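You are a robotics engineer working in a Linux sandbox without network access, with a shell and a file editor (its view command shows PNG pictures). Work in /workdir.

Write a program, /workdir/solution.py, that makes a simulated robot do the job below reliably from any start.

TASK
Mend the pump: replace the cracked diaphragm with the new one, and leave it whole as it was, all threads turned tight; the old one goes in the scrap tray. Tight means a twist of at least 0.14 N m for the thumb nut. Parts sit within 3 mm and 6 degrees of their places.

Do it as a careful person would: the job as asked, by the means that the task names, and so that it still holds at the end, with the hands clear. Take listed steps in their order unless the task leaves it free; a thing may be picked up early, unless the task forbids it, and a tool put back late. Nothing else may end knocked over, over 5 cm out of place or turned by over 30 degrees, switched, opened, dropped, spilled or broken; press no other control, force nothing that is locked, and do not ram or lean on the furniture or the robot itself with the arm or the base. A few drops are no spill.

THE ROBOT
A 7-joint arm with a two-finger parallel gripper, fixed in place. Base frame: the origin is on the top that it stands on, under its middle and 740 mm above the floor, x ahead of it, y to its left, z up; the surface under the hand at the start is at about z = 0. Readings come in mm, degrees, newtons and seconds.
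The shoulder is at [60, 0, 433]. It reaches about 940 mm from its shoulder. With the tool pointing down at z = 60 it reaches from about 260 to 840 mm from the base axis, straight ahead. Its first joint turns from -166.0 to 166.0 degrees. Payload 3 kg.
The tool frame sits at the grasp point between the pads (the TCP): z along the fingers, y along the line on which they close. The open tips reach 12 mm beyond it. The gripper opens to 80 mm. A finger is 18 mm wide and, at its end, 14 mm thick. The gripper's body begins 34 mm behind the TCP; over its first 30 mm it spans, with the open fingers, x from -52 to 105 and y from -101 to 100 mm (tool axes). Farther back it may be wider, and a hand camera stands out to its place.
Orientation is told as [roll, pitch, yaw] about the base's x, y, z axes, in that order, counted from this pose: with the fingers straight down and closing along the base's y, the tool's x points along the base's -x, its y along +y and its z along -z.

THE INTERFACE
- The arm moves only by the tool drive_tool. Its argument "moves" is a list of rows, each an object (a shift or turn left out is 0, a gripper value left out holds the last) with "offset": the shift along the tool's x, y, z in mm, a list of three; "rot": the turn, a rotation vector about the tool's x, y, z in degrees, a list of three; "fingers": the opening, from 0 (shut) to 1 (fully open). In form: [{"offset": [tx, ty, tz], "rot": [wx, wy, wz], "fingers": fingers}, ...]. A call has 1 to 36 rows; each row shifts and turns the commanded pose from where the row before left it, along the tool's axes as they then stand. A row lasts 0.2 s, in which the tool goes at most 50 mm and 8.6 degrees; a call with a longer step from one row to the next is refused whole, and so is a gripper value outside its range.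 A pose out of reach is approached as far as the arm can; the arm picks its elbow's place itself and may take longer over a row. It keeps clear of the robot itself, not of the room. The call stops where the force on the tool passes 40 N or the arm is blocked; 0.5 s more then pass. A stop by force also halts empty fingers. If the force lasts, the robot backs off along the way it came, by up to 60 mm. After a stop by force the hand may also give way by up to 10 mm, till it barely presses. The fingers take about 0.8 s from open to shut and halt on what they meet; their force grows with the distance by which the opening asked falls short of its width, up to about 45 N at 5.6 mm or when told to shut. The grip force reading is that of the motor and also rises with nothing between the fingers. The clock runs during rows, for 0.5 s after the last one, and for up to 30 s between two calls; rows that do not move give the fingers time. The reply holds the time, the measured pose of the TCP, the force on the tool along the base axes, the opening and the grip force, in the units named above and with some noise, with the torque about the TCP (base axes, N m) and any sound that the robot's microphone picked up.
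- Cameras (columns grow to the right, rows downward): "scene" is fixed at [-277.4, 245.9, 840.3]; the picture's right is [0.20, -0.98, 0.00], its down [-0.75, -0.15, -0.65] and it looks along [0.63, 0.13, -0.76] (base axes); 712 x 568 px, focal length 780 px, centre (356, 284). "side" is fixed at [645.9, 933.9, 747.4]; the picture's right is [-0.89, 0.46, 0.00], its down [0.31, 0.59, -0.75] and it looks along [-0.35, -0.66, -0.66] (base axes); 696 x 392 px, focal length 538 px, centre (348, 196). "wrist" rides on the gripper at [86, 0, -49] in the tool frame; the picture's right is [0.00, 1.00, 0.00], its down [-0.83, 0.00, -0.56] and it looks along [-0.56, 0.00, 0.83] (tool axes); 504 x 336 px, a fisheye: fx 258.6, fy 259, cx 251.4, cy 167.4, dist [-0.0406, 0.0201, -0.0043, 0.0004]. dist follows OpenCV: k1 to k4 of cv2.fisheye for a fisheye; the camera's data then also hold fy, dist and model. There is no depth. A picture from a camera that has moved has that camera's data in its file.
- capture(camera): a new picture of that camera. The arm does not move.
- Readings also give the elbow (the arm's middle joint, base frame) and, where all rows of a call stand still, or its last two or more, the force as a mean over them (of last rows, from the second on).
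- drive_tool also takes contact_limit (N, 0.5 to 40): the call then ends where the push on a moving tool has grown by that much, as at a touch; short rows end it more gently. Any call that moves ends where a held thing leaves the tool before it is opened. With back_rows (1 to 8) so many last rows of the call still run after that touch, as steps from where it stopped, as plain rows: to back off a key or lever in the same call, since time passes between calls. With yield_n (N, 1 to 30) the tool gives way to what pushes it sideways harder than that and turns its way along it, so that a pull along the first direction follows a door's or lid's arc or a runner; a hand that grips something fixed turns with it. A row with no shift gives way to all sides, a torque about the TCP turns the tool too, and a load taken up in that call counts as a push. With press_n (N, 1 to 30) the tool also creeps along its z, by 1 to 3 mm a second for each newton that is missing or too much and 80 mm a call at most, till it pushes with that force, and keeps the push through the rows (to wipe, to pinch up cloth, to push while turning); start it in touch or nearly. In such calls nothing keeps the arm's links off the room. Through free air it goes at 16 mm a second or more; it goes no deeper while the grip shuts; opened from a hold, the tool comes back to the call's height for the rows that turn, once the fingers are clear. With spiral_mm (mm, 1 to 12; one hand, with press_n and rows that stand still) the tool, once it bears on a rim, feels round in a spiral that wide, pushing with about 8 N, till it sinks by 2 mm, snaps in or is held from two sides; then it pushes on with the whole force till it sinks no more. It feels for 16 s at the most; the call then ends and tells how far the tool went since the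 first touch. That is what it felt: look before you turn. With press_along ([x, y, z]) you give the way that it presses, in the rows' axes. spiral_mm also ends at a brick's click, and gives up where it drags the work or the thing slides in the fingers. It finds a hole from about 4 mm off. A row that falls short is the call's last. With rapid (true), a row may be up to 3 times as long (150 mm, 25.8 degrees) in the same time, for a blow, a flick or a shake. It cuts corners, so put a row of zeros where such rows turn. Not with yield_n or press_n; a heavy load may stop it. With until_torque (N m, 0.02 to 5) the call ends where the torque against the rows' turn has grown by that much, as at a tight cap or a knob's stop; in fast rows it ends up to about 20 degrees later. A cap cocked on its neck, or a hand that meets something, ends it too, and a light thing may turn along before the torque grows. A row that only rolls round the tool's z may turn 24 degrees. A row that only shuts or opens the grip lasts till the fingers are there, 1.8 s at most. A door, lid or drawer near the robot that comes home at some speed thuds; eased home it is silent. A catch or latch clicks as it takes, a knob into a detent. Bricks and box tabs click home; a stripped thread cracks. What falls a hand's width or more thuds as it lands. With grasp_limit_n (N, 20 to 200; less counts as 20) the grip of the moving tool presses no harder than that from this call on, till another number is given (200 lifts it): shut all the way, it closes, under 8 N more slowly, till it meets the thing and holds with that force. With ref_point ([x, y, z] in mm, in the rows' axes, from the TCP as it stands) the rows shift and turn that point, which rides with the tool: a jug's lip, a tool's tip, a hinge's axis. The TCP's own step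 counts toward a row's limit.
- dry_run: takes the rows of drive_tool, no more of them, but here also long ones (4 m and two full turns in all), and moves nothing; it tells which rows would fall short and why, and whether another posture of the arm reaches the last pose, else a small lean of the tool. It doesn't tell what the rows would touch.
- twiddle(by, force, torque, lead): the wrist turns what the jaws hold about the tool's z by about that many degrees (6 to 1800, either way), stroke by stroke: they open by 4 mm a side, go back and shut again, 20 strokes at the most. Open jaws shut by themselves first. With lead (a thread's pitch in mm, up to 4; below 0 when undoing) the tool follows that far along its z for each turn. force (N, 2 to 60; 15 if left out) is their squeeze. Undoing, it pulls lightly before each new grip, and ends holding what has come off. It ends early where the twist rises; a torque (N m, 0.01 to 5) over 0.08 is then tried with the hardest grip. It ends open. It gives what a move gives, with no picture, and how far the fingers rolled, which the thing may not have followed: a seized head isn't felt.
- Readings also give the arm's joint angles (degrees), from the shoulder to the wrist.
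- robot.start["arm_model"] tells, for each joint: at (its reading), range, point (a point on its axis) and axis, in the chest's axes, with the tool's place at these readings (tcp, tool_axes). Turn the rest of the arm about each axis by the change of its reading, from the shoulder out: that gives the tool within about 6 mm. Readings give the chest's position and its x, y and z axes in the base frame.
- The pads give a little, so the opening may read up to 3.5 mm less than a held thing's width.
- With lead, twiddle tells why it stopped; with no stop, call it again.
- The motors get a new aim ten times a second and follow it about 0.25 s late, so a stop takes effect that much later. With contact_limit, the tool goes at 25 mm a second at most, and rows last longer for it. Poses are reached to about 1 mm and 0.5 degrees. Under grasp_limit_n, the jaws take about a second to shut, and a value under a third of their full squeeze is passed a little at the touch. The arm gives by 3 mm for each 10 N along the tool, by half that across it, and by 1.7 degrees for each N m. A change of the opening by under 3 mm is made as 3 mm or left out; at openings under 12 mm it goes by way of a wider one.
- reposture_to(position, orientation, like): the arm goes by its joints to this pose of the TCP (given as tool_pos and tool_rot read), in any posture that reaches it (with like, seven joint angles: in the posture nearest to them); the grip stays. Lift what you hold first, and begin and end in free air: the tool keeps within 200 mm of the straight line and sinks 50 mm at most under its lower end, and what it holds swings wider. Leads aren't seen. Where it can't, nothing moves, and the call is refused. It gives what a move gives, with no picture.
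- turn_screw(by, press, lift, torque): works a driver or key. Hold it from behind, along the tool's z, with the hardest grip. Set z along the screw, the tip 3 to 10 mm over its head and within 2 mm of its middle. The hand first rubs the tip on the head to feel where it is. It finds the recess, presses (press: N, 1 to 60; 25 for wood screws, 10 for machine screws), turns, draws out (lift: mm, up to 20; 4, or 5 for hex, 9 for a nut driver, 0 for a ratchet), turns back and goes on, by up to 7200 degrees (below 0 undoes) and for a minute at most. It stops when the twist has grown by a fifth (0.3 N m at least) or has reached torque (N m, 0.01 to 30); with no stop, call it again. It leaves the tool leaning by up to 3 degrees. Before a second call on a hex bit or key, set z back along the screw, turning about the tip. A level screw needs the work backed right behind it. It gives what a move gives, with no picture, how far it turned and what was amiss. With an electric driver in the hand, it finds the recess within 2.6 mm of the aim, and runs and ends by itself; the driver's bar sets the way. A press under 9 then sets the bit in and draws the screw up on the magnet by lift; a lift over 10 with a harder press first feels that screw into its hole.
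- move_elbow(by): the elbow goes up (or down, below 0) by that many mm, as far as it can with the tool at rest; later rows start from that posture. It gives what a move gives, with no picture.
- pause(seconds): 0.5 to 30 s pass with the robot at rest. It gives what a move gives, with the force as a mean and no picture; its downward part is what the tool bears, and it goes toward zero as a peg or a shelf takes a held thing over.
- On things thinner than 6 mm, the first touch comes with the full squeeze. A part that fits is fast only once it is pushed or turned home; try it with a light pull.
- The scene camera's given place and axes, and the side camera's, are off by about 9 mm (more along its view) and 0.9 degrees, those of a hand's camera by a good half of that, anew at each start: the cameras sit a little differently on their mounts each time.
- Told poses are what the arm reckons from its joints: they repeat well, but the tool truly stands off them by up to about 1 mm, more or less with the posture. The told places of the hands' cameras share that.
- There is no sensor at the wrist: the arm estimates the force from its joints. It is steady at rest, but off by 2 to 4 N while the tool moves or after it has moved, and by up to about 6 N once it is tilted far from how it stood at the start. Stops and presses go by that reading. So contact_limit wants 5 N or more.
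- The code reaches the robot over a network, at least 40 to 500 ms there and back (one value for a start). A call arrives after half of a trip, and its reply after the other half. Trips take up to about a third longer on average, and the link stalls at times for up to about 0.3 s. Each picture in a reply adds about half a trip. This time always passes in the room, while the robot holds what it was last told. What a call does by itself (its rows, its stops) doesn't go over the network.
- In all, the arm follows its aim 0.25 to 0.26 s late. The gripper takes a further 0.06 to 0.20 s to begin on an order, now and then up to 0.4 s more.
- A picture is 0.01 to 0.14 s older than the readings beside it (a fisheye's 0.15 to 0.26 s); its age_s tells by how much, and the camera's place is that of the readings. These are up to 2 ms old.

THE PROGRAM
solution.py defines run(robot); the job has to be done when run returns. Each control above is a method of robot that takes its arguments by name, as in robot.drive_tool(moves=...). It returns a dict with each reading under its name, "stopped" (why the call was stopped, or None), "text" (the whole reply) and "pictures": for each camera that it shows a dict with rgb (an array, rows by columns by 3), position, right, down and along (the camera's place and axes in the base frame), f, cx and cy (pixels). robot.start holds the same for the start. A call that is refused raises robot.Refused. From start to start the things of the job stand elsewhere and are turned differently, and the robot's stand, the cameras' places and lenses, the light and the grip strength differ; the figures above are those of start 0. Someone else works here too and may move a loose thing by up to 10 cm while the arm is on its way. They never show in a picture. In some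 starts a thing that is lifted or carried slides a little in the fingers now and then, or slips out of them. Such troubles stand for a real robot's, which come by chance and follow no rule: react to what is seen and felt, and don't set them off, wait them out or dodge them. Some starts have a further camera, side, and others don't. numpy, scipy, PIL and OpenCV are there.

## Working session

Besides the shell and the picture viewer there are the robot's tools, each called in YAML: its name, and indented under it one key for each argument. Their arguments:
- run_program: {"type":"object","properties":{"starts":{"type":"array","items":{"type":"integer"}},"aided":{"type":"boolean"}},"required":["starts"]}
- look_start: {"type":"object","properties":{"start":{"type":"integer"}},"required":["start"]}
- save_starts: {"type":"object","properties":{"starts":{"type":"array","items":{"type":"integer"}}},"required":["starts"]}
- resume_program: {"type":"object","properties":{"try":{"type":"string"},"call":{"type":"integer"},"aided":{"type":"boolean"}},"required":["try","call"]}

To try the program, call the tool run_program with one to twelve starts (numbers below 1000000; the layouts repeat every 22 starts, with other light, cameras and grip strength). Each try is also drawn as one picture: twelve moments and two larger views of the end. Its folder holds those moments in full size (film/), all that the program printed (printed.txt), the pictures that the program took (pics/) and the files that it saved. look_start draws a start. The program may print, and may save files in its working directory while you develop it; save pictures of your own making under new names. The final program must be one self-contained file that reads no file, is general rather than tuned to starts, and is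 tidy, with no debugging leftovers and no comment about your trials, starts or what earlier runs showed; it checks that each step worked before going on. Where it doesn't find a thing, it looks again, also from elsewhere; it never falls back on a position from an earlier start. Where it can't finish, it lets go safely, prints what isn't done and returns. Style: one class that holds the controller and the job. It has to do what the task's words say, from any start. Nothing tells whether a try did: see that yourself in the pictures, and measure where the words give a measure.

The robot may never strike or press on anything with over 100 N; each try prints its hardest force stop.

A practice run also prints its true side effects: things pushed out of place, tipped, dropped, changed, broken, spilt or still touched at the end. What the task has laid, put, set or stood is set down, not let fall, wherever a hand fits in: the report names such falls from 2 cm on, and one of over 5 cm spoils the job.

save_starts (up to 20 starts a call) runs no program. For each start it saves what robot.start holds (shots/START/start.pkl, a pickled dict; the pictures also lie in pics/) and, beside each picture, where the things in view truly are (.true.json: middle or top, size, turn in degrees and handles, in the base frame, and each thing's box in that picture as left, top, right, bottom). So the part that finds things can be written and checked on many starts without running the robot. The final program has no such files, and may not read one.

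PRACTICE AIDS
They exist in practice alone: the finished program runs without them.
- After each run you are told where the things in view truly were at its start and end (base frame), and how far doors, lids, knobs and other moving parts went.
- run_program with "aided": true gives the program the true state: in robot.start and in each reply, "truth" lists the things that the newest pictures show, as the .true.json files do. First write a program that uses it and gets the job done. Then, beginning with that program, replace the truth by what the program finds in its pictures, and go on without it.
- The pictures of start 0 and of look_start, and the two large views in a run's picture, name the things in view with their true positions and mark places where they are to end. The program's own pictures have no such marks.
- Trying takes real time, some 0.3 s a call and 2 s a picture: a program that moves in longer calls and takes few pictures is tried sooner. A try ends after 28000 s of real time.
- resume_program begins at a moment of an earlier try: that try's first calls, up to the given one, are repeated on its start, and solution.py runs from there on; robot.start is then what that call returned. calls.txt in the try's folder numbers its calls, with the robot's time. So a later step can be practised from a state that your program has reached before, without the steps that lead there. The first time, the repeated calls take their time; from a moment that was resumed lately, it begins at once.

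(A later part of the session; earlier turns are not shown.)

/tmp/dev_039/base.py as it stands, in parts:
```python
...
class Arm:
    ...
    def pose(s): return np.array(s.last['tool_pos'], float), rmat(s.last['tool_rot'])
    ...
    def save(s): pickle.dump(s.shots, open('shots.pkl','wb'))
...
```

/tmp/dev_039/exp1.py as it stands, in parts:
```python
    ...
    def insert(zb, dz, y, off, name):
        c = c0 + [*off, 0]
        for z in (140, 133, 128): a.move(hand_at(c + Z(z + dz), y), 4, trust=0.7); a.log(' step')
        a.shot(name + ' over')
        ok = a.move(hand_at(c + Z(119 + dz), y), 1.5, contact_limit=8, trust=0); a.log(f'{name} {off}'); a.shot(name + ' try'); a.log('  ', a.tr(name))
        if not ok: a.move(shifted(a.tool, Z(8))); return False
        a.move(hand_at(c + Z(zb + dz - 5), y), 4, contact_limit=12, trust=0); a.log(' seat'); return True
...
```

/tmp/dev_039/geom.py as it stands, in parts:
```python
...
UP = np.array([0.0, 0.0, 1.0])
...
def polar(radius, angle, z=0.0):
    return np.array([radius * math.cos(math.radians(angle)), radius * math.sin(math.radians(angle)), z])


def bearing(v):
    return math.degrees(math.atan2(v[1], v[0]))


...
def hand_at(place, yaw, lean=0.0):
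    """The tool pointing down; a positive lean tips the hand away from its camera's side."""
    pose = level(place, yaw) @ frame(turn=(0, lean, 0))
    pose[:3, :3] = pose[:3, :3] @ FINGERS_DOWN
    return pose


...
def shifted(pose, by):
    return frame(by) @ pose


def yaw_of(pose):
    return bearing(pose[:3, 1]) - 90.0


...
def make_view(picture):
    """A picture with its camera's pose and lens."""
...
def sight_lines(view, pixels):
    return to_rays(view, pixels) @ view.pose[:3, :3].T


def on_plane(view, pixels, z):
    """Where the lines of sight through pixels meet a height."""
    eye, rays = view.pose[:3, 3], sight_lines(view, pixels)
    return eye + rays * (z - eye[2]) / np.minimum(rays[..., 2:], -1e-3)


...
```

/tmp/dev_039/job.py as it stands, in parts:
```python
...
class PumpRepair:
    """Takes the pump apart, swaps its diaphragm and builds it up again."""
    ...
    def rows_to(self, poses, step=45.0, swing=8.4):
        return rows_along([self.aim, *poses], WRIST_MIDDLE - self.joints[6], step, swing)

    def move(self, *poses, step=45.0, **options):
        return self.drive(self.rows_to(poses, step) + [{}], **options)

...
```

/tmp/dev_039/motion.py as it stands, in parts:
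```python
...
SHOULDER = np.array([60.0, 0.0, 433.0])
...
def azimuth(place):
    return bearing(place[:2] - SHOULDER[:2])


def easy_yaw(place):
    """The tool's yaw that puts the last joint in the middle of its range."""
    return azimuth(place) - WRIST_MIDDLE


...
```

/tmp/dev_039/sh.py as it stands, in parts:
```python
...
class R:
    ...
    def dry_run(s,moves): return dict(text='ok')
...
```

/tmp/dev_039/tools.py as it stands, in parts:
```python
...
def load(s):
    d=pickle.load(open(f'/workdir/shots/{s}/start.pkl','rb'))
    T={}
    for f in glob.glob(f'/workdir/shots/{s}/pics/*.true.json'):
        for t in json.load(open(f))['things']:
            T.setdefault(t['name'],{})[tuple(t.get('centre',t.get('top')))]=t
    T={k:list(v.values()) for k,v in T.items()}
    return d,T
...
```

```bash
cd /workdir && python3 - <<'E'
from PIL import Image
W=Image.new('RGB',(712*2+10,568*2))
for i,f in enumerate(['runs/040_start240/pics/000_scene.png','shots/880064/pics/000_scene.png','shots/880130/pics/000_scene.png','shots/20/pics/000_scene.png']):
    im=Image.open(f).convert('RGB'); im.thumbnail((712,568)); W.paste(im,(716*(i%2),568*(i//2)))
W.save('v/mast.png')
E
cat dev/geom.py | sed -n 1,200p; cat runs/040_start240/pics/000_scene.json; ls runs/043_start240/film
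```

```text
"""Mends a diaphragm pump: thumb nuts, head and valve plate off, the diaphragm swapped, all built up and made tight.

Things are found by fitting simple solids to the edges in the cameras' pictures. Each handling step is checked by
sight or by feel and is done over if it failed. Lengths are in mm, angles in degrees, poses 4 x 4 in the base frame.
"""
import contextlib
import functools
import itertools
import math
import re
from types import SimpleNamespace as Record

import cv2
import numpy as np
from scipy import ndimage
from scipy.optimize import least_squares
from scipy.spatial.distance import cdist
from scipy.spatial.transform import Rotation
from scipy.stats import siegelslopes

# ---------------------------------------------------------------- poses

UP = np.array([0.0, 0.0, 1.0])
FINGERS_DOWN = np.diag([-1.0, 1.0, -1.0])


def wrap(angle, period=360.0):
    return (angle + period / 2) % period - period / 2


def polar(radius, angle, z=0.0):
    return np.array([radius * math.cos(math.radians(angle)), radius * math.sin(math.radians(angle)), z])


def bearing(v):
    return math.degrees(math.atan2(v[1], v[0]))


def unit(v):
    return v / np.maximum(np.linalg.norm(v, axis=-1, keepdims=True), 1e-9)


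def frame(place=(0, 0, 0), turn=(0, 0, 0)):
    """A 4 x 4 pose from a place and a rotation vector in degrees."""
    pose = np.eye(4)
    pose[:3, :3] = Rotation.from_rotvec(turn, degrees=True).as_matrix()
    pose[:3, 3] = place
    return pose


def level(place, yaw):
    return frame(place, (0, 0, yaw))


def hand_at(place, yaw, lean=0.0):
    """The tool pointing down; a positive lean tips the hand away from its camera's side."""
    pose = level(place, yaw) @ frame(turn=(0, lean, 0))
    pose[:3, :3] = pose[:3, :3] @ FINGERS_DOWN
    return pose


def inverse(pose):
    out = np.eye(4)
    out[:3, :3] = pose[:3, :3].T
    out[:3, 3] = -pose[:3, :3].T @ pose[:3, 3]
    return out


def apply(pose, points):
    return np.asarray(points, float) @ pose[:3, :3].T + pose[:3, 3]


def shifted(pose, by):
    return frame(by) @ pose


def yaw_of(pose):
    return bearing(pose[:3, 1]) - 90.0


def tilt_of(pose):
    return angle_between(pose[:3, 2], UP)


def angle_between(a, b):
    return math.degrees(math.acos(np.clip(unit(a) @ unit(b), -1, 1)))


def turn_between(a, b):
    """The rotation vector, in degrees and in a's axes, that turns a into b."""
    return Rotation.from_matrix(a[:3, :3].T @ b[:3, :3]).as_rotvec(degrees=True)


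def alike(a, b):
    """Tells whether two poses are about the same."""
    return math.dist(a[:3, 3], b[:3, 3]) < 15 and np.linalg.norm(turn_between(a, b)) < 17


# ---------------------------------------------------------------- cameras

def colour_of(rgb):
    """Brightness and two hues of each pixel, against the picture's middling grey."""
    rgb = np.asarray(rgb, np.float32)[..., :3] + 3
    top = rgb.max(2)
    neutral = (rgb.min(2) > 0.75 * top) & (top > 60)
    rgb = rgb / (np.median(rgb[neutral], 0) if neutral.any() else 128)
    mean = rgb.mean(2)
    return np.dstack([0.35 * np.log(mean), *(-np.diff(rgb, axis=2).transpose(2, 0, 1) / (mean + 0.1))])


def make_view(picture):
    """A picture with its camera's pose and lens."""
    pose = np.eye(4)
    u, _, vt = np.linalg.svd(np.array([picture['right'], picture['down'], picture['along']], float).T)
    pose[:3, :3] = u @ vt
    pose[:3, 3] = picture['position']
    light = (np.asarray(picture['rgb'], np.float32)[..., :3] / 255) ** 1.8
    return Record(colour=colour_of(picture['rgb']), light=light, pose=pose, hand=[], dist=picture.get('dist'),
                  focal=np.array([picture['f'], picture.get('fy', picture['f'])], float),
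                  centre=np.array([picture['cx'], picture['cy']], float))


def fisheye_gain(view, theta):
    k, t = view.dist, theta * theta
    return 1 + t * (k[0] + t * (k[1] + t * (k[2] + t * k[3])))


def to_pixels(view, q):
    """Pixels of points given in the camera's own axes."""
    if view.dist is None:
        return view.centre + view.focal * q[..., :2] / np.maximum(q[..., 2:], 1e-3)
    r = np.hypot(q[..., 0], q[..., 1]) + 1e-9
    theta = np.arctan2(r, q[..., 2])
    return view.centre + view.focal * q[..., :2] * (theta * fisheye_gain(view, theta) / r)[..., None]


def to_rays(view, pixels):
    """Unit rays, in the camera's own axes, through pixels."""
    m = (np.asarray(pixels, float) - view.centre) / view.focal
    if view.dist is None:
        return unit(np.concatenate([m, np.ones_like(m[..., :1])], -1))
    bent = theta = np.linalg.norm(m, axis=-1, keepdims=True) + 1e-9
    for _ in range(4):
        theta = bent / fisheye_gain(view, theta)
    return np.concatenate([m / bent * np.sin(theta), np.cos(theta)], -1)


def project(view, points):
    return to_pixels(view, apply(inverse(view.pose), points))


def sight_lines(view, pixels):
    return to_rays(view, pixels) @ view.pose[:3, :3].T


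def on_plane(view, pixels, z):
    """Where the lines of sight through pixels meet a height."""
    eye, rays = view.pose[:3, 3], sight_lines(view, pixels)
    return eye + rays * (z - eye[2]) / np.minimum(rays[..., 2:], -1e-3)


def sample(image, pixels):
    """Bilinear samples of an image at pixels of any shape; zero outside it."""
    flat = np.asarray(pixels, np.float32).reshape(-1, 2)
    count, width = len(flat), 1024
    grid = np.zeros((count // width + 1, width, 2), np.float32)
    grid.reshape(-1, 2)[:count] = flat
    out = cv2.remap(image, grid, None, cv2.INTER_LINEAR, borderMode=cv2.BORDER_CONSTANT)
    return out.reshape((-1,) + image.shape[2:])[:count].reshape(np.shape(pixels)[:-1] + image.shape[2:])


{"position": [435.4, 1502.9, 945.7], "right": [-0.9458, 0.3248, 0.0], "down": [0.1948, 0.5671, -0.8003], "along": [-0.2599, -0.7569, -0.5996], "f": 780.3, "cx": 356.0, "cy": 284.0, "age_s": 0.034}00_0s.png
01_0s.png
02_0s.png
03_0s.png
04_0s.png
05_0s.png
06_5s.png
07_5s.png
08_5s.png
09_5s.png
10_5s.png
11_5s.png
```

View /workdir/v/mast.png

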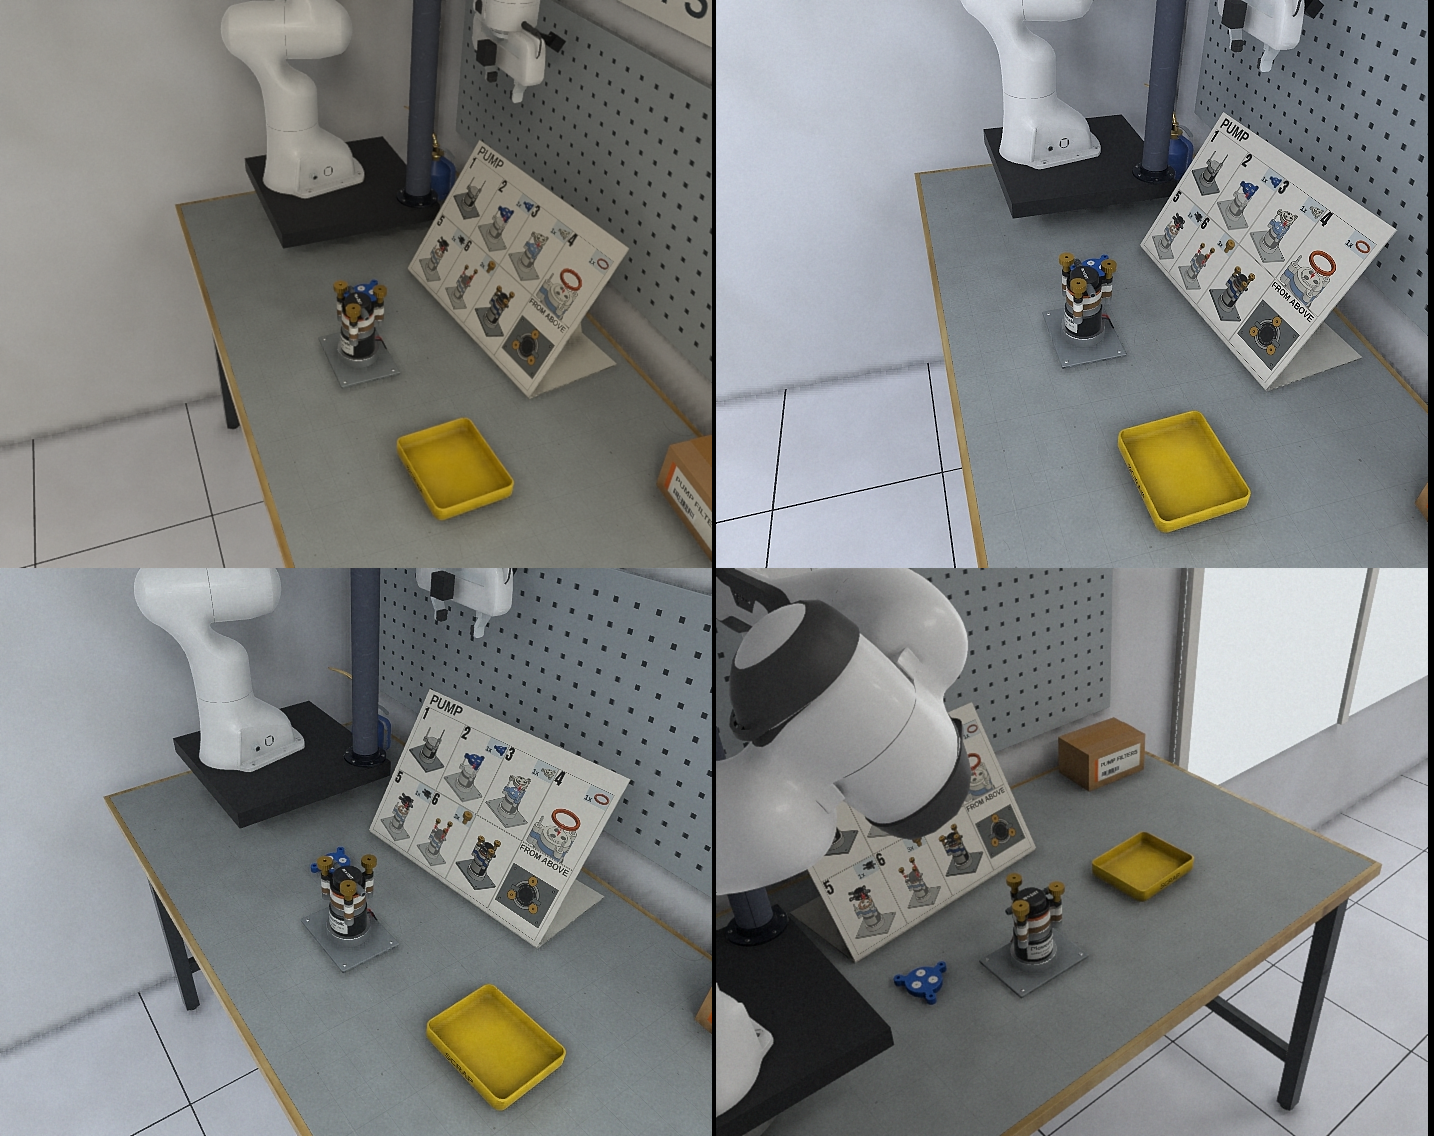

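```bash
cd /workdir && python3 - <<'E'
import sys,json,pickle,numpy as np
sys.path.insert(0,'/tmp'); import solution_039 as S
for st,px in ((880064,(1155-716,172)),(880130,(367,757-568))):
    s=pickle.load(open(f'shots/{st}/start.pkl','rb')); v=S.make_view(s['pictures']['scene'])
    for z in (70,85,100): print(st,z,S.on_plane(v,np.array(px,float),z).round())
E
cat > /tmp/probe_tail.py <<'E'


def run(robot):
    job = PumpRepair(robot)
    f = open('log.txt', 'w')
    goal = np.array([75.0, 500, 380])
    end = hand_at(goal, easy_yaw(goal) - 120)
    def dry(tag, poses):
        rows = job.rows_to(poses, 60, 20)
        try:
            t = robot.dry_run(moves=rows[:36])['text']
        except robot.Refused as e:
            t = 'REFUSED ' + str(e)
        print(tag, len(rows), t[:330].replace('\n', ' / '), file=f, flush=True)
    dry('direct', [end])
    for z in (500, 600, 700, 800, 900, 1000):
        up = shifted(job.aim, (z - job.aim[2, 3]) * UP)
        dry(f'up {z}', [up])
        dry(f'over {z}', [up, shifted(end, (z - 380) * UP), end])
    for z in (500, 600, 700, 800, 900):
        for r in (100, 180, 260):
            a = azimuth(job.aim[:3, 3])
            p = hand_at(SHOULDER * [1, 1, 0] + polar(r, a + 25, z), yaw_of(job.aim) + 45)
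            q = hand_at(SHOULDER * [1, 1, 0] + polar(r, a - 60, z), yaw_of(job.aim))
            dry(f'in {z} {r}', [shifted(job.aim, (z - job.aim[2, 3]) * UP), p, q, end])
E
cat dev/geom.py dev/solid.py dev/parts.py dev/sight.py dev/motion.py dev/job.py /tmp/probe_tail.py > solution.py
```

```text
880064 70 [-199.  101.   70.]
880064 85 [-188.  127.   85.]
880064 100 [-177.  152.  100.]
880130 70 [-207.  132.   70.]
880130 85 [-193.  154.   85.]
880130 100 [-178.  175.  100.]
```

run_program:
  starts: [240]

```text
start 240: the program ran to its end; ended at 1 s after 28 calls; force stops 0; side effects: none; picture: runs/045_start240/film.png
truly, at the start (base frame, mm): new diaphragm middle [12.0, 347.0, 6.0], turned 13.0 degrees; valve plate middle [75.0, 500.0, 100.0], turned 90.0 degrees; pump head middle [75.0, 500.0, 121.0], turned 90.0 degrees; thumb nut middle [45.0, 500.0, 131.0], turned 90.0 degrees; thumb nut middle [105.0, 465.0, 131.0], turned 90.0 degrees; thumb nut middle [105.0, 535.0, 131.0], turned 90.0 degrees; cracked diaphragm middle [75.0, 500.0, 86.0], turned 90.0 degrees; scrap top [35.0, 800.0, 4.0], turned 93.0 degrees; leaflet middle [-222.0, 478.0, 133.0], turned 97.0 degrees
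truly, at the end (base frame, mm): new diaphragm middle [12.0, 347.0, 6.0], turned 13.0 degrees; valve plate middle [75.0, 500.0, 100.0], turned 90.0 degrees; pump head middle [75.0, 500.0, 121.0], turned 90.0 degrees; thumb nut middle [45.0, 500.0, 131.0], turned 90.0 degrees; thumb nut middle [105.0, 465.0, 131.0], turned 90.0 degrees; thumb nut middle [105.0, 535.0, 131.0], turned 90.0 degrees; cracked diaphragm middle [75.0, 500.0, 86.0], turned 90.0 degrees; scrap top [35.0, 800.0, 4.0], turned 93.0 degrees; leaflet middle [-222.0, 478.0, 133.0], turned 97.0 degrees
```

```bash
cd /workdir && cp /tmp/solution_039.py solution.py; cat runs/044_start240/log.txt
```

```text
cat: runs/044_start240/log.txt: No such file or directory
```

```bash
cd /workdir && cat runs/045_start240/log.txt
```

```text
direct 7 would fall short: row 4, 5, 6, 7 (row 4: the arm would meet the robot's body; short by 18.0 mm and 1.0 degrees; another posture of the arm reaches the last pose)
up 500 2 every row is in reach
over 500 11 would fall short: row 6, 7, 8, 9, 10, 11 (row 6: the arm would meet the robot's body; short by 34.0 mm and 1.0 degrees; another posture of the arm reaches the last pose)
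up 600 4 every row is in reach
over 600 15 would fall short: row 7, 8, 9, 10, 11, 12, 13, 14, 15 (row 7: the arm would meet the robot's body; short by 9.0 mm and 0.0 degrees; another posture of the arm reaches the last pose)
up 700 5 every row is in reach
over 700 18 would fall short: row 6, 7, 8, 9, 10, 11, 12, 13, 14, 15, 16, 17, 18 (row 6: the arm would meet the robot's body; short by 51.0 mm and 2.0 degrees; another posture of the arm reaches the last pose)
up 800 7 would fall short: row 7 (row 7: the arm would meet the robot's body; short by 54.0 mm and 0.0 degrees; another posture of the arm reaches the last pose)
over 800 21 would fall short: row 7, 8, 9, 10, 11, 12, 13, 14, 15, 16, 17, 18, 19, 20, 21 (row 7: the arm would meet the robot's body; short by 54.0 mm and 0.0 degrees; another posture of the arm reaches the last pose)
up 900 9 would fall short: row 7, 8, 9 (row 7: the arm would meet the robot's body; short by 45.0 mm and 0.0 degrees; no clear posture reaches the last pose from here)
over 900 25 would fall short: row 7, 8, 9, 10, 11, 12, 13, 14, 15, 16, 17, 18, 19, 20, 21, 22, 23, 24, 25 (row 7: the arm would meet the robot's body; short by 45.0 mm and 0.0 degrees; another posture of the arm reaches the last pose)
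up 1000 10 would fall short: row 6, 7, 8, 9, 10 (row 6: the arm would meet the robot's body; short by 19.0 mm and 0.0 degrees; no clear posture reaches the last pose from here)
over 1000 28 would fall short: row 6, 7, 8, 9, 10, 11, 12, 13, 14, 15, 16, 17, 18, 19, 20, 21, 22, 23, 24, 25, 26, 27, 28 (row 6: the arm would meet the robot's body; short by 19.0 mm and 0.0 degrees; another posture of the arm reaches the last pose)
in 500 100 20 would fall short: row 3, 4, 5, 6, 7, 8, 9, 10, 11, 12, 13, 14, 15, 16, 17, 18, 19, 20 (row 3: the arm would meet the robot's body; short by 9.0 mm and 1.0 degrees; another posture of the arm reaches the last pose)
in 500 180 18 would fall short: row 3, 4, 5, 6, 7, 8, 9, 10, 11, 12, 13, 14, 15, 16, 17, 18 (row 3: the arm would meet the robot's body; short by 20.0 mm and 3.0 degrees; another posture of the arm reaches the last pose)
in 500 260 18 would fall short: row 4, 5, 6, 7, 8, 9, 10, 11, 12, 13, 14, 15, 16, 17, 18 (row 4: the arm would meet the robot's body; short by 48.0 mm and 8.0 degrees; another posture of the arm reaches the last pose)
in 600 100 22 would fall short: row 5, 6, 7, 8, 9, 10, 11, 12, 13, 14, 15, 16, 17, 18, 19, 20, 21, 22 (row 5: the arm would meet the robot's body; short by 16.0 mm and 2.0 degrees; another posture of the arm reaches the last pose)
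in 600 180 21 would fall short: row 5, 6, 7, 8, 9, 10, 11, 12, 13, 14, 15, 16, 17, 18, 19, 20, 21 (row 5: the arm would meet the robot's body; short by 19.0 mm and 3.0 degrees; another posture of the arm reaches the last pose)
in 600 260 21 would fall short: row 6, 7, 8, 9, 10, 11, 12, 13, 14, 15, 16, 17, 18, 19, 20, 21 (row 6: the arm would meet the robot's body; short by 48.0 mm and 8.0 degrees; another posture of the arm reaches the last pose)
in 700 100 24 would fall short: row 6, 7, 8, 9, 10, 11, 12, 13, 14, 15, 16, 17, 18, 19, 20, 21, 22, 23, 24 (row 6: the arm would meet the robot's body; short by 51.0 mm and 6.0 degrees; another posture of the arm reaches the last pose)
in 700 180 23 would fall short: row 6, 7, 8, 9, 10, 11, 12, 13, 14, 15, 16, 17, 18, 19, 20, 21, 22, 23 (row 6: the arm would meet the robot's body; short by 58.0 mm and 8.0 degrees; another posture of the arm reaches the last pose)
in 700 260 23 would fall short: row 6, 7, 8, 9, 10, 11, 12, 13, 14, 15, 16, 17, 18, 19, 20, 21, 22, 23 (row 6: the arm would meet the robot's body; short by 47.0 mm and 8.0 degrees; another posture of the arm reaches the last pose)
in 800 100 27 would fall short: row 7, 8, 9, 10, 11, 12, 13, 14, 15, 16, 17, 18, 19, 20, 21, 22, 23, 24, 25, 26, 27 (row 7: the arm would meet the robot's body; short by 54.0 mm and 0.0 degrees; another posture of the arm reaches the last pose)
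in 800 180 26 would fall short: row 7, 8, 9, 10, 11, 12, 13, 14, 15, 16, 17, 18, 19, 20, 21, 22, 23, 24, 25, 26 (row 7: the arm would meet the robot's body; short by 54.0 mm and 0.0 degrees; another posture of the arm reaches the last pose)
in 800 260 27 would fall short: row 7, 8, 9, 10, 11, 12, 13, 14, 15, 16, 17, 18, 19, 20, 21, 22, 23, 24, 25, 26, 27 (row 7: the arm would meet the robot's body; short by 54.0 mm and 0.0 degrees; another posture of the arm reaches the last pose)
in 900 100 30 would fall short: row 7, 8, 9, 10, 11, 12, 13, 14, 15, 16, 17, 18, 19, 20, 21, 22, 23, 24, 25, 26, 27, 28, 29, 30 (row 7: the arm would meet the robot's body; short by 45.0 mm and 0.0 degrees; another posture of the arm reaches the last pose)
in 900 180 30 would fall short: row 7, 8, 9, 10, 11, 12, 13, 14, 15, 16, 17, 18, 19, 20, 21, 22, 23, 24, 25, 26, 27, 28, 29, 30 (row 7: the arm would meet the robot's body; short by 45.0 mm and 0.0 degrees; another posture of the arm reaches the last pose)
in 900 260 30 would fall short: row 7, 8, 9, 10, 11, 12, 13, 14, 15, 16, 17, 18, 19, 20, 21, 22, 23, 24, 25, 26, 27, 28, 29, 30 (row 7: the arm would meet the robot's body; short by 45.0 mm and 0.0 degrees; another posture of the arm reaches the last pose)
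```

```bash
cd /workdir && python3 - <<'E'
import sys,json,pickle,numpy as np
from PIL import Image
sys.path.insert(0,'/tmp'); import solution_039 as S
def load(f):
    j=json.load(open(f[:-4]+'.json')); j['rgb']=np.asarray(Image.open(f).convert('RGB')); return S.make_view(j)
a=load('runs/040_start240/pics/000_wrist.png'); b=load('runs/040_start240/pics/012_wrist.png')
ra=S.sight_lines(a,np.array([165.,128])); rb=S.sight_lines(b,np.array([243.,229]))
ea,eb=a.pose[:3,3],b.pose[:3,3]
t=np.linalg.lstsq(np.stack([ra,-rb],1),eb-ea,rcond=None)[0]; print(ea+t[0]*ra, eb+t[1]*rb)
W=Image.new('RGB',(1008*2,672*2))
for i,f in enumerate(['runs/040_start240/pics/000_wrist.png','runs/040_start240/pics/012_wrist.png','shots/20/pics/000_wrist.png','runs/040_start240/pics/000_side.png']):
    im=Image.open(f).convert('RGB'); im=im.resize((1008,im.height*1008//im.width)); W.paste(im,(1008*(i%2),672*(i//2)))
W.resize((1512,1008)).save('v/mast.png')
for st in (880064,):
    s=pickle.load(open(f'shots/{st}/start.pkl','rb')); print(s['text']); print(s.keys())
E
```

```text
[-164.61793446  179.9558512    79.30197227] [-161.79714115  175.6890926    82.25986856]
time: 0.0
tool_pos: [-239.1, 333.6, 397.2]
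tool_rot: [0.0, 0.1, 0.0]
ft_force: [0.0, 0.0, 0.0]
wrist_torque: [0.0, 0.0, 0.0]
gripper_width: 79.9
grip_force: 0.0
joint angles: [70.8, -28.1, 57.7, 138.9, 27.4, 60.0, 110.6]
elbow: [-42.0, -81.1, 733.0]
chest position: [0.2, 0.1, 433.2]
chest axes: [[1.0, -0.0002, 0.0], [0.0002, 1.0, 0.0], [0.0, 0.0, 1.0]]
dict_keys(['stopped', 'text', 'time', 'tool_pos', 'tool_rot', 'ft_force', 'wrist_torque', 'gripper_width', 'grip_force', 'joint angles', 'elbow', 'chest position', 'chest axes', 'pictures', 'arm_model'])
```

View /workdir/v/mast.png

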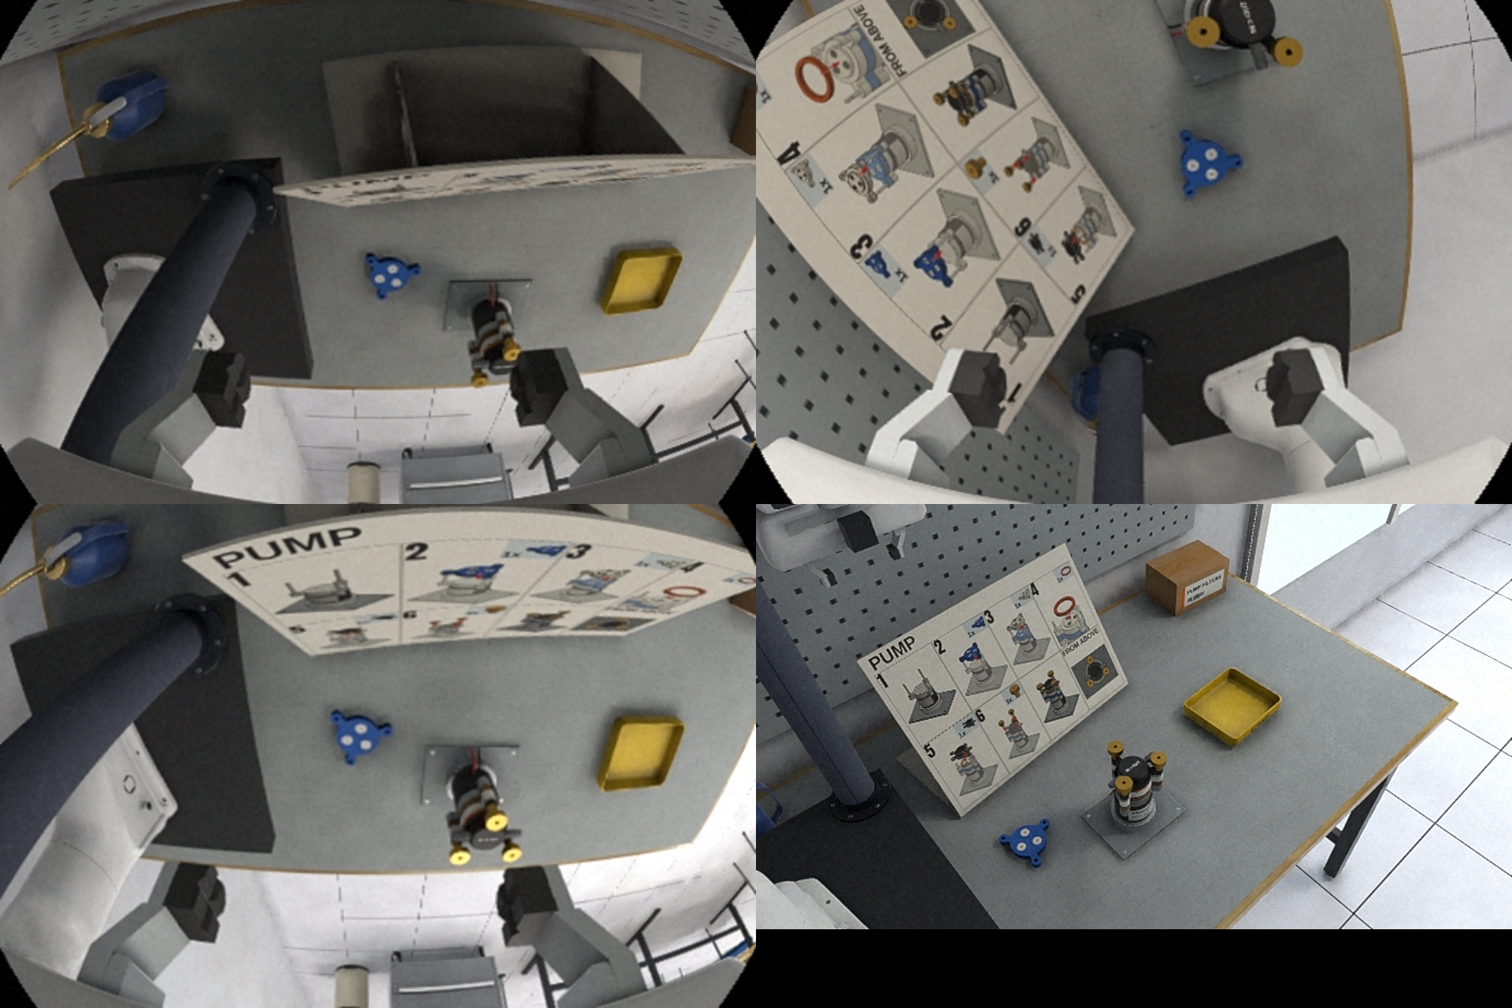

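```bash
cd /workdir && python3 - <<'E'
import sys,json,pickle,numpy as np
from PIL import Image
sys.path.insert(0,'/tmp'); import solution_039 as S
def load(f):
    j=json.load(open(f[:-4]+'.json')); j['rgb']=np.asarray(Image.open(f).convert('RGB')); return S.make_view(j)
v=load('runs/040_start240/pics/000_scene.png')
print('side wall', S.on_plane(v,np.array([[10.,442],[200,405]]),-740).round())
print('bench corner', S.on_plane(v,np.array([[177.,205],[290,560]]),0).round())
print('bench back', S.on_plane(v,np.array([[590.,322],[690,425]]),0).round())
w=load('runs/040_start240/pics/000_wrist.png')
print('back edge', S.on_plane(w,np.array([[250.,2],[150,8],[400,20],[40,37]]),0).round())
s=load('runs/040_start240/pics/000_side.png')
print('back wall', S.on_plane(s,np.array([[480.,140],[690,60]]),-740).round())
for f in ('scene','side','wrist'):
    print(f,[ (t['name'],t.get('centre') or t.get('top')) for t in json.load(open(f'shots/880064/pics/000_{f}.true.json'))] if isinstance(json.load(open(f'shots/880064/pics/000_{f}.true.json')),list) else json.load(open(f'shots/880064/pics/000_{f}.true.json')))
E
```

```text
side wall [[ 876. -237. -740.]
 [ 341. -207. -740.]]
bench corner [[ 321. -118.    0.]
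 [ 316.  877.    0.]]
bench back [[-355.  567.    0.]
 [-365.  848.    0.]]
back edge [[-362.  321.    0.]
 [-367.  146.    0.]
 [-363.  600.    0.]
 [-371. -132.    0.]]
back wall [[-451. 1733. -740.]
 [-135. 3019. -740.]]
scene {'time_s': 0.0, 'things': [{'name': 'new diaphragm', 'centre': [12.0, 347.0, 6.0], 'size': [84.0, 76.0, 12.0], 'yaw': 13.0, 'tilt': 0, 'foot_top_z': [0.0, 12.0], 'box': [354, 255, 393, 276]}, {'name': 'valve plate', 'centre': [75.0, 500.0, 100.0], 'size': [84.0, 76.0, 16.0], 'yaw': 90.0, 'tilt': 0, 'foot_top_z': [92.0, 108.0], 'box': [346, 275, 396, 312]}, {'name': 'pump head', 'centre': [75.0, 500.0, 121.0], 'size': [92.0, 76.0, 23.0], 'yaw': 90.0, 'tilt': 0, 'foot_top_z': [109.0, 132.0], 'box': [346, 259, 397, 303]}, {'name': 'thumb nut', 'centre': [45.0, 500.0, 131.0], 'size': [25.0, 25.0, 26.0], 'yaw': 90.0, 'tilt': 0, 'foot_top_z': [118.0, 144.0], 'box': [385, 259, 401, 279]}, {'name': 'thumb nut', 'centre': [105.0, 465.0, 131.0], 'size': [25.0, 25.0, 26.0], 'yaw': 90.0, 'tilt': 0, 'foot_top_z': [118.0, 144.0], 'box': [343, 253, 358, 272]}, {'name': 'thumb nut', 'centre': [105.0, 535.0, 131.0], 'size': [25.0, 25.0, 26.0], 'yaw': 90.0, 'tilt': 0, 'foot_top_z': [118.0, 144.0], 'box': [354, 278, 371, 299]}, {'name': 'cracked diaphragm', 'centre': [75.0, 500.0, 86.0], 'size': [84.0, 76.0, 12.0], 'yaw': 90.0, 'tilt': 0, 'foot_top_z': [80.0, 92.0], 'box': [346, 283, 396, 317]}, {'name': 'scrap', 'top': [35.0, 800.0, 4.0], 'size': [144.0, 124.0], 'yaw': 93.0}, {'name': 'leaflet', 'centre': [-222.0, 478.0, 133.0], 'size': [420.0, 193.0, 265.0], 'yaw': 97.0, 'tilt': 0, 'foot_top_z': [0.0, 265.0], 'box': [424, 112, 681, 392]}]}
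side {'time_s': 0.0, 'things': [{'name': 'new diaphragm', 'centre': [12.0, 347.0, 6.0], 'size': [84.0, 76.0, 12.0], 'yaw': 13.0, 'tilt': 0, 'foot_top_z': [0.0, 12.0], 'box': [254, 300, 305, 346]}, {'name': 'valve plate', 'centre': [75.0, 500.0, 100.0], 'size': [84.0, 76.0, 16.0], 'yaw': 90.0, 'tilt': 0, 'foot_top_z': [92.0, 108.0], 'box': [345, 226, 394, 261]}, {'name': 'pump head', 'centre': [75.0, 500.0, 121.0], 'size': [92.0, 76.0, 23.0], 'yaw': 90.0, 'tilt': 0, 'foot_top_z': [109.0, 132.0], 'box': [345, 208, 395, 253]}, {'name': 'thumb nut', 'centre': [45.0, 500.0, 131.0], 'size': [25.0, 25.0, 26.0], 'yaw': 90.0, 'tilt': 0, 'foot_top_z': [118.0, 144.0], 'box': [342, 205, 357, 224]}, {'name': 'thumb nut', 'centre': [105.0, 465.0, 131.0], 'size': [25.0, 25.0, 26.0], 'yaw': 90.0, 'tilt': 0, 'foot_top_z': [118.0, 144.0], 'box': [364, 229, 381, 249]}, {'name': 'thumb nut', 'centre': [105.0, 535.0, 131.0], 'size': [25.0, 25.0, 26.0], 'yaw': 90.0, 'tilt': 0, 'foot_top_z': [118.0, 144.0], 'box': [384, 204, 399, 223]}, {'name': 'cracked diaphragm', 'centre': [75.0, 500.0, 86.0], 'size': [84.0, 76.0, 12.0], 'yaw': 90.0, 'tilt': 0, 'foot_top_z': [80.0, 92.0], 'box': [345, 234, 394, 266]}, {'name': 'scrap', 'top': [35.0, 800.0, 4.0], 'size': [144.0, 124.0], 'yaw': 93.0}, {'name': 'leaflet', 'centre': [-222.0, 478.0, 133.0], 'size': [420.0, 193.0, 265.0], 'yaw': 97.0, 'tilt': 0, 'foot_top_z': [0.0, 265.0], 'box': [83, 57, 313, 323]}]}
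wrist {'time_s': 0.0, 'things': [{'name': 'new diaphragm', 'centre': [12.0, 347.0, 6.0], 'size': [84.0, 76.0, 12.0], 'yaw': 13.0, 'tilt': 0, 'foot_top_z': [0.0, 12.0], 'box': [237, 166, 275, 199]}, {'name': 'valve plate', 'centre': [75.0, 500.0, 100.0], 'size': [84.0, 76.0, 16.0], 'yaw': 90.0, 'tilt': 0, 'foot_top_z': [92.0, 108.0], 'box': [310, 215, 347, 243]}, {'name': 'pump head', 'centre': [75.0, 500.0, 121.0], 'size': [92.0, 76.0, 23.0], 'yaw': 90.0, 'tilt': 0, 'foot_top_z': [109.0, 132.0], 'box': [310, 220, 355, 253]}, {'name': 'thumb nut', 'centre': [45.0, 500.0, 131.0], 'size': [25.0, 25.0, 26.0], 'yaw': 90.0, 'tilt': 0, 'foot_top_z': [118.0, 144.0], 'box': [332, 225, 346, 242]}, {'name': 'thumb nut', 'centre': [105.0, 465.0, 131.0], 'size': [25.0, 25.0, 26.0], 'yaw': 90.0, 'tilt': 0, 'foot_top_z': [118.0, 144.0], 'box': [310, 246, 323, 261]}, {'name': 'thumb nut', 'centre': [105.0, 535.0, 131.0], 'size': [25.0, 25.0, 26.0], 'yaw': 90.0, 'tilt': 0, 'foot_top_z': [118.0, 144.0], 'box': [341, 244, 351, 258]}, {'name': 'cracked diaphragm', 'centre': [75.0, 500.0, 86.0], 'size': [84.0, 76.0, 12.0], 'yaw': 90.0, 'tilt': 0, 'foot_top_z': [80.0, 92.0], 'box': [309, 211, 342, 239]}, {'name': 'scrap', 'top': [35.0, 800.0, 4.0], 'size': [144.0, 124.0], 'yaw': 93.0}, {'name': 'leaflet', 'centre': [-222.0, 478.0, 133.0], 'size': [420.0, 193.0, 265.0], 'yaw': 97.0, 'tilt': 0, 'foot_top_z': [0.0, 265.0], 'box': [158, 6, 536, 150]}]}
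```

```bash
cd /workdir && cat > /tmp/probe_tail.py <<'E'


MAST = np.array([-163.0, 178.0, 0.0])


def run(robot):
    job = PumpRepair(robot)
    f = open('log.txt', 'w')
    def dry(tag, poses):
        rows = job.rows_to(poses, 80, 30)
        try:
            t = robot.dry_run(moves=rows[:36])['text']
        except robot.Refused as e:
            t = 'REFUSED ' + str(e)
        print(tag, len(rows), t[:22], t.partition('(')[2][:110].replace('\n', ' / '), file=f, flush=True)
    a0 = bearing(job.aim[:3, 3] - MAST)
    for z in (400, 550):
        for R in (150, 165, 180, 195, 210):
            for off in (0, 90):
                ring = [hand_at(MAST + polar(R, a, z), a + off) for a in np.linspace(a0, 250, 9)]
                dry(f'z {z} R {R} off {off}', [hand_at(job.aim[:3, 3], 60), hand_at(job.aim[:3, 3], a0 + off), *ring])
E
cat dev/geom.py dev/solid.py dev/parts.py dev/sight.py dev/motion.py dev/job.py /tmp/probe_tail.py > solution.py
```

```text
(no output)
```

run_program:
  starts: [240]

```text
start 240: the program ran to its end; ended at 1 s after 20 calls; force stops 0; side effects: none; picture: runs/046_start240/film.png
truly, at the start (base frame, mm): new diaphragm middle [12.0, 347.0, 6.0], turned 13.0 degrees; valve plate middle [75.0, 500.0, 100.0], turned 90.0 degrees; pump head middle [75.0, 500.0, 121.0], turned 90.0 degrees; thumb nut middle [45.0, 500.0, 131.0], turned 90.0 degrees; thumb nut middle [105.0, 465.0, 131.0], turned 90.0 degrees; thumb nut middle [105.0, 535.0, 131.0], turned 90.0 degrees; cracked diaphragm middle [75.0, 500.0, 86.0], turned 90.0 degrees; scrap top [35.0, 800.0, 4.0], turned 93.0 degrees; leaflet middle [-222.0, 478.0, 133.0], turned 97.0 degrees
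truly, at the end (base frame, mm): new diaphragm middle [12.0, 347.0, 6.0], turned 13.0 degrees; valve plate middle [75.0, 500.0, 100.0], turned 90.0 degrees; pump head middle [75.0, 500.0, 121.0], turned 90.0 degrees; thumb nut middle [45.0, 500.0, 131.0], turned 90.0 degrees; thumb nut middle [105.0, 465.0, 131.0], turned 90.0 degrees; thumb nut middle [105.0, 535.0, 131.0], turned 90.0 degrees; cracked diaphragm middle [75.0, 500.0, 86.0], turned 90.0 degrees; scrap top [35.0, 800.0, 4.0], turned 93.0 degrees; leaflet middle [-222.0, 478.0, 133.0], turned 97.0 degrees
```

```bash
cd /workdir && cp /tmp/solution_039.py solution.py; cat $(ls -d runs/*_start240 | tail -1)/log.txt
```

```text
z 400 R 150 off 0 14 every row is in reach 
z 400 R 150 off 90 17 every row is in reach 
z 400 R 165 off 0 14 every row is in reach 
z 400 R 165 off 90 17 every row is in reach 
z 400 R 180 off 0 14 every row is in reach 
z 400 R 180 off 90 17 every row is in reach 
z 400 R 195 off 0 14 every row is in reach 
z 400 R 195 off 90 17 every row is in reach 
z 400 R 210 off 0 14 every row is in reach 
z 400 R 210 off 90 17 every row is in reach 
z 550 R 150 off 0 15 every row is in reach 
z 550 R 150 off 90 18 every row is in reach 
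z 550 R 165 off 0 15 every row is in reach 
z 550 R 165 off 90 18 every row is in reach 
z 550 R 180 off 0 15 every row is in reach 
z 550 R 180 off 90 18 every row is in reach 
z 550 R 195 off 0 15 every row is in reach 
z 550 R 195 off 90 18 every row is in reach 
z 550 R 210 off 0 15 every row is in reach 
z 550 R 210 off 90 18 every row is in reach 
```

```bash
cd /workdir && cat > /tmp/probe_tail.py <<'E'


MAST = np.array([-163.0, 178.0, 0.0])


def run(robot):
    job = PumpRepair(robot)
    f = open('log.txt', 'w')
    def dry(tag, poses):
        rows = job.rows_to(poses, 140, 40)
        try:
            t = robot.dry_run(moves=rows[:36])['text']
        except robot.Refused as e:
            t = 'REFUSED ' + str(e)
        print(tag, len(rows), t[:26], t.partition('(')[2][:130].replace('\n', ' / '), file=f, flush=True)
    a0 = bearing(job.aim[:3, 3] - MAST)
    goal = np.array([75.0, 500, 380])
    for z in (550, 620, 690, 760, 830, 890):
        for R in (150, 180, 220):
            ring = []
            for a in np.arange(a0, 400, 20):
                place = MAST + polar(np.interp(a, (220, 320, 400), (155, R, R)), a, np.interp(a, (200, 280), (420, z)))
                ring.append(hand_at(place, min(a, 180) if a < 250 else azimuth(place) + 20))
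            dry(f'z {z} R {R}', [hand_at(job.aim[:3, 3], a0), *ring, hand_at(goal, easy_yaw(goal))])
E
cat dev/geom.py dev/solid.py dev/parts.py dev/sight.py dev/motion.py dev/job.py /tmp/probe_tail.py > solution.py
```

```text
(no output)
```

run_program:
  starts: [240]

```text
start 240: the program ran to its end; ended at 1 s after 18 calls; force stops 0; side effects: none; picture: runs/047_start240/film.png
truly, at the start (base frame, mm): new diaphragm middle [12.0, 347.0, 6.0], turned 13.0 degrees; valve plate middle [75.0, 500.0, 100.0], turned 90.0 degrees; pump head middle [75.0, 500.0, 121.0], turned 90.0 degrees; thumb nut middle [45.0, 500.0, 131.0], turned 90.0 degrees; thumb nut middle [105.0, 465.0, 131.0], turned 90.0 degrees; thumb nut middle [105.0, 535.0, 131.0], turned 90.0 degrees; cracked diaphragm middle [75.0, 500.0, 86.0], turned 90.0 degrees; scrap top [35.0, 800.0, 4.0], turned 93.0 degrees; leaflet middle [-222.0, 478.0, 133.0], turned 97.0 degrees
truly, at the end (base frame, mm): new diaphragm middle [12.0, 347.0, 6.0], turned 13.0 degrees; valve plate middle [75.0, 500.0, 100.0], turned 90.0 degrees; pump head middle [75.0, 500.0, 121.0], turned 90.0 degrees; thumb nut middle [45.0, 500.0, 131.0], turned 90.0 degrees; thumb nut middle [105.0, 465.0, 131.0], turned 90.0 degrees; thumb nut middle [105.0, 535.0, 131.0], turned 90.0 degrees; cracked diaphragm middle [75.0, 500.0, 86.0], turned 90.0 degrees; scrap top [35.0, 800.0, 4.0], turned 93.0 degrees; leaflet middle [-222.0, 478.0, 133.0], turned 97.0 degrees
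```

```bash
cd /workdir && cp /tmp/solution_039.py solution.py; cat $(ls -d runs/*_start240 | tail -1)/log.txt
```

```text
z 550 R 150 21 would fall short: row 18 ( row 18: the arm would meet the robot's body; short by 14.0 mm and 1.0 degrees; another posture of the arm reaches the last pose)
z 550 R 180 21 every row is in reach 
z 550 R 220 23 every row is in reach 
z 620 R 150 21 would fall short: row 18 ( row 18: the arm would meet the robot's body; short by 14.0 mm and 1.0 degrees; another posture of the arm reaches the last pose)
z 620 R 180 21 every row is in reach 
z 620 R 220 23 every row is in reach 
z 690 R 150 22 would fall short: row 18 ( row 18: the arm would meet the robot's body; short by 17.0 mm and 1.0 degrees; another posture of the arm reaches the last pose)
z 690 R 180 21 would fall short: row 18 ( row 18: the arm would meet the robot's body; short by 18.0 mm and 0.0 degrees; another posture of the arm reaches the last pose)
z 690 R 220 23 every row is in reach 
z 760 R 150 22 would fall short: row 18 ( row 18: the arm would meet the robot's body; short by 30.0 mm and 1.0 degrees; another posture of the arm reaches the last pose)
z 760 R 180 22 would fall short: row 18 ( row 18: the arm would meet the robot's body; short by 20.0 mm and 0.0 degrees; another posture of the arm reaches the last pose)
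z 760 R 220 24 every row is in reach 
z 830 R 150 22 would fall short: row 18,  row 18: the arm would meet the robot's body; short by 11.0 mm and 0.0 degrees; another posture of the arm reaches the last pose)
z 830 R 180 22 would fall short: row 19 ( row 19: the arm would meet the robot's body; short by 94.0 mm and 2.0 degrees; another posture of the arm reaches the last pose)
z 830 R 220 24 every row is in reach 
z 890 R 150 23 would fall short: row 18,  row 18: the arm would meet the robot's body; short by 14.0 mm and 1.0 degrees; another posture of the arm reaches the last pose)
z 890 R 180 23 would fall short: row 19 ( row 19: the arm would meet the robot's body; short by 8.0 mm and 0.0 degrees; another posture of the arm reaches the last pose)
z 890 R 220 25 every row is in reach 
```

```bash
cd /workdir && cat > /tmp/probe_tail.py <<'E'


MAST = np.array([-163.0, 178.0, 0.0])


def run(robot):
    job = PumpRepair(robot)
    f = open('log.txt', 'w')
    a0 = bearing(job.aim[:3, 3] - MAST)
    goal = np.array([75.0, 500, 380])
    z = {-254: 890, -239: 700, -250: 800}[round(job.aim[0, 3])]
    ring = []
    for a in np.arange(a0, 400, 20):
        place = MAST + polar(np.interp(a, (220, 320, 400), (155, 220, 220)), a, np.interp(a, (200, 280), (420, z)))
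        ring.append(hand_at(place, min(a, 180) if a < 250 else azimuth(place) + 20))
    for pose in [hand_at(job.aim[:3, 3], a0), *ring, hand_at(goal + (z - 380) * UP, easy_yaw(goal)), hand_at(goal, easy_yaw(goal))]:
        ok = job.move(pose, step=25)
        r = job.reply
        extra = [l for l in r['text'].split('\n') if 'lean' in l or 'reach' in l or 'heard' in l or 'sound' in l]
        print(z, ok, r['tool_pos'], round(r['tool_rot'][2]), np.round(r['joint angles']).astype(int).tolist(), 'elbow', np.round(r['elbow']).astype(int).tolist(), r['ft_force'], r['stopped'], extra, file=f, flush=True)
        if not ok or extra:
            break
E
cat dev/geom.py dev/solid.py dev/parts.py dev/sight.py dev/motion.py dev/job.py /tmp/probe_tail.py > solution.py
```

```text
(no output)
```

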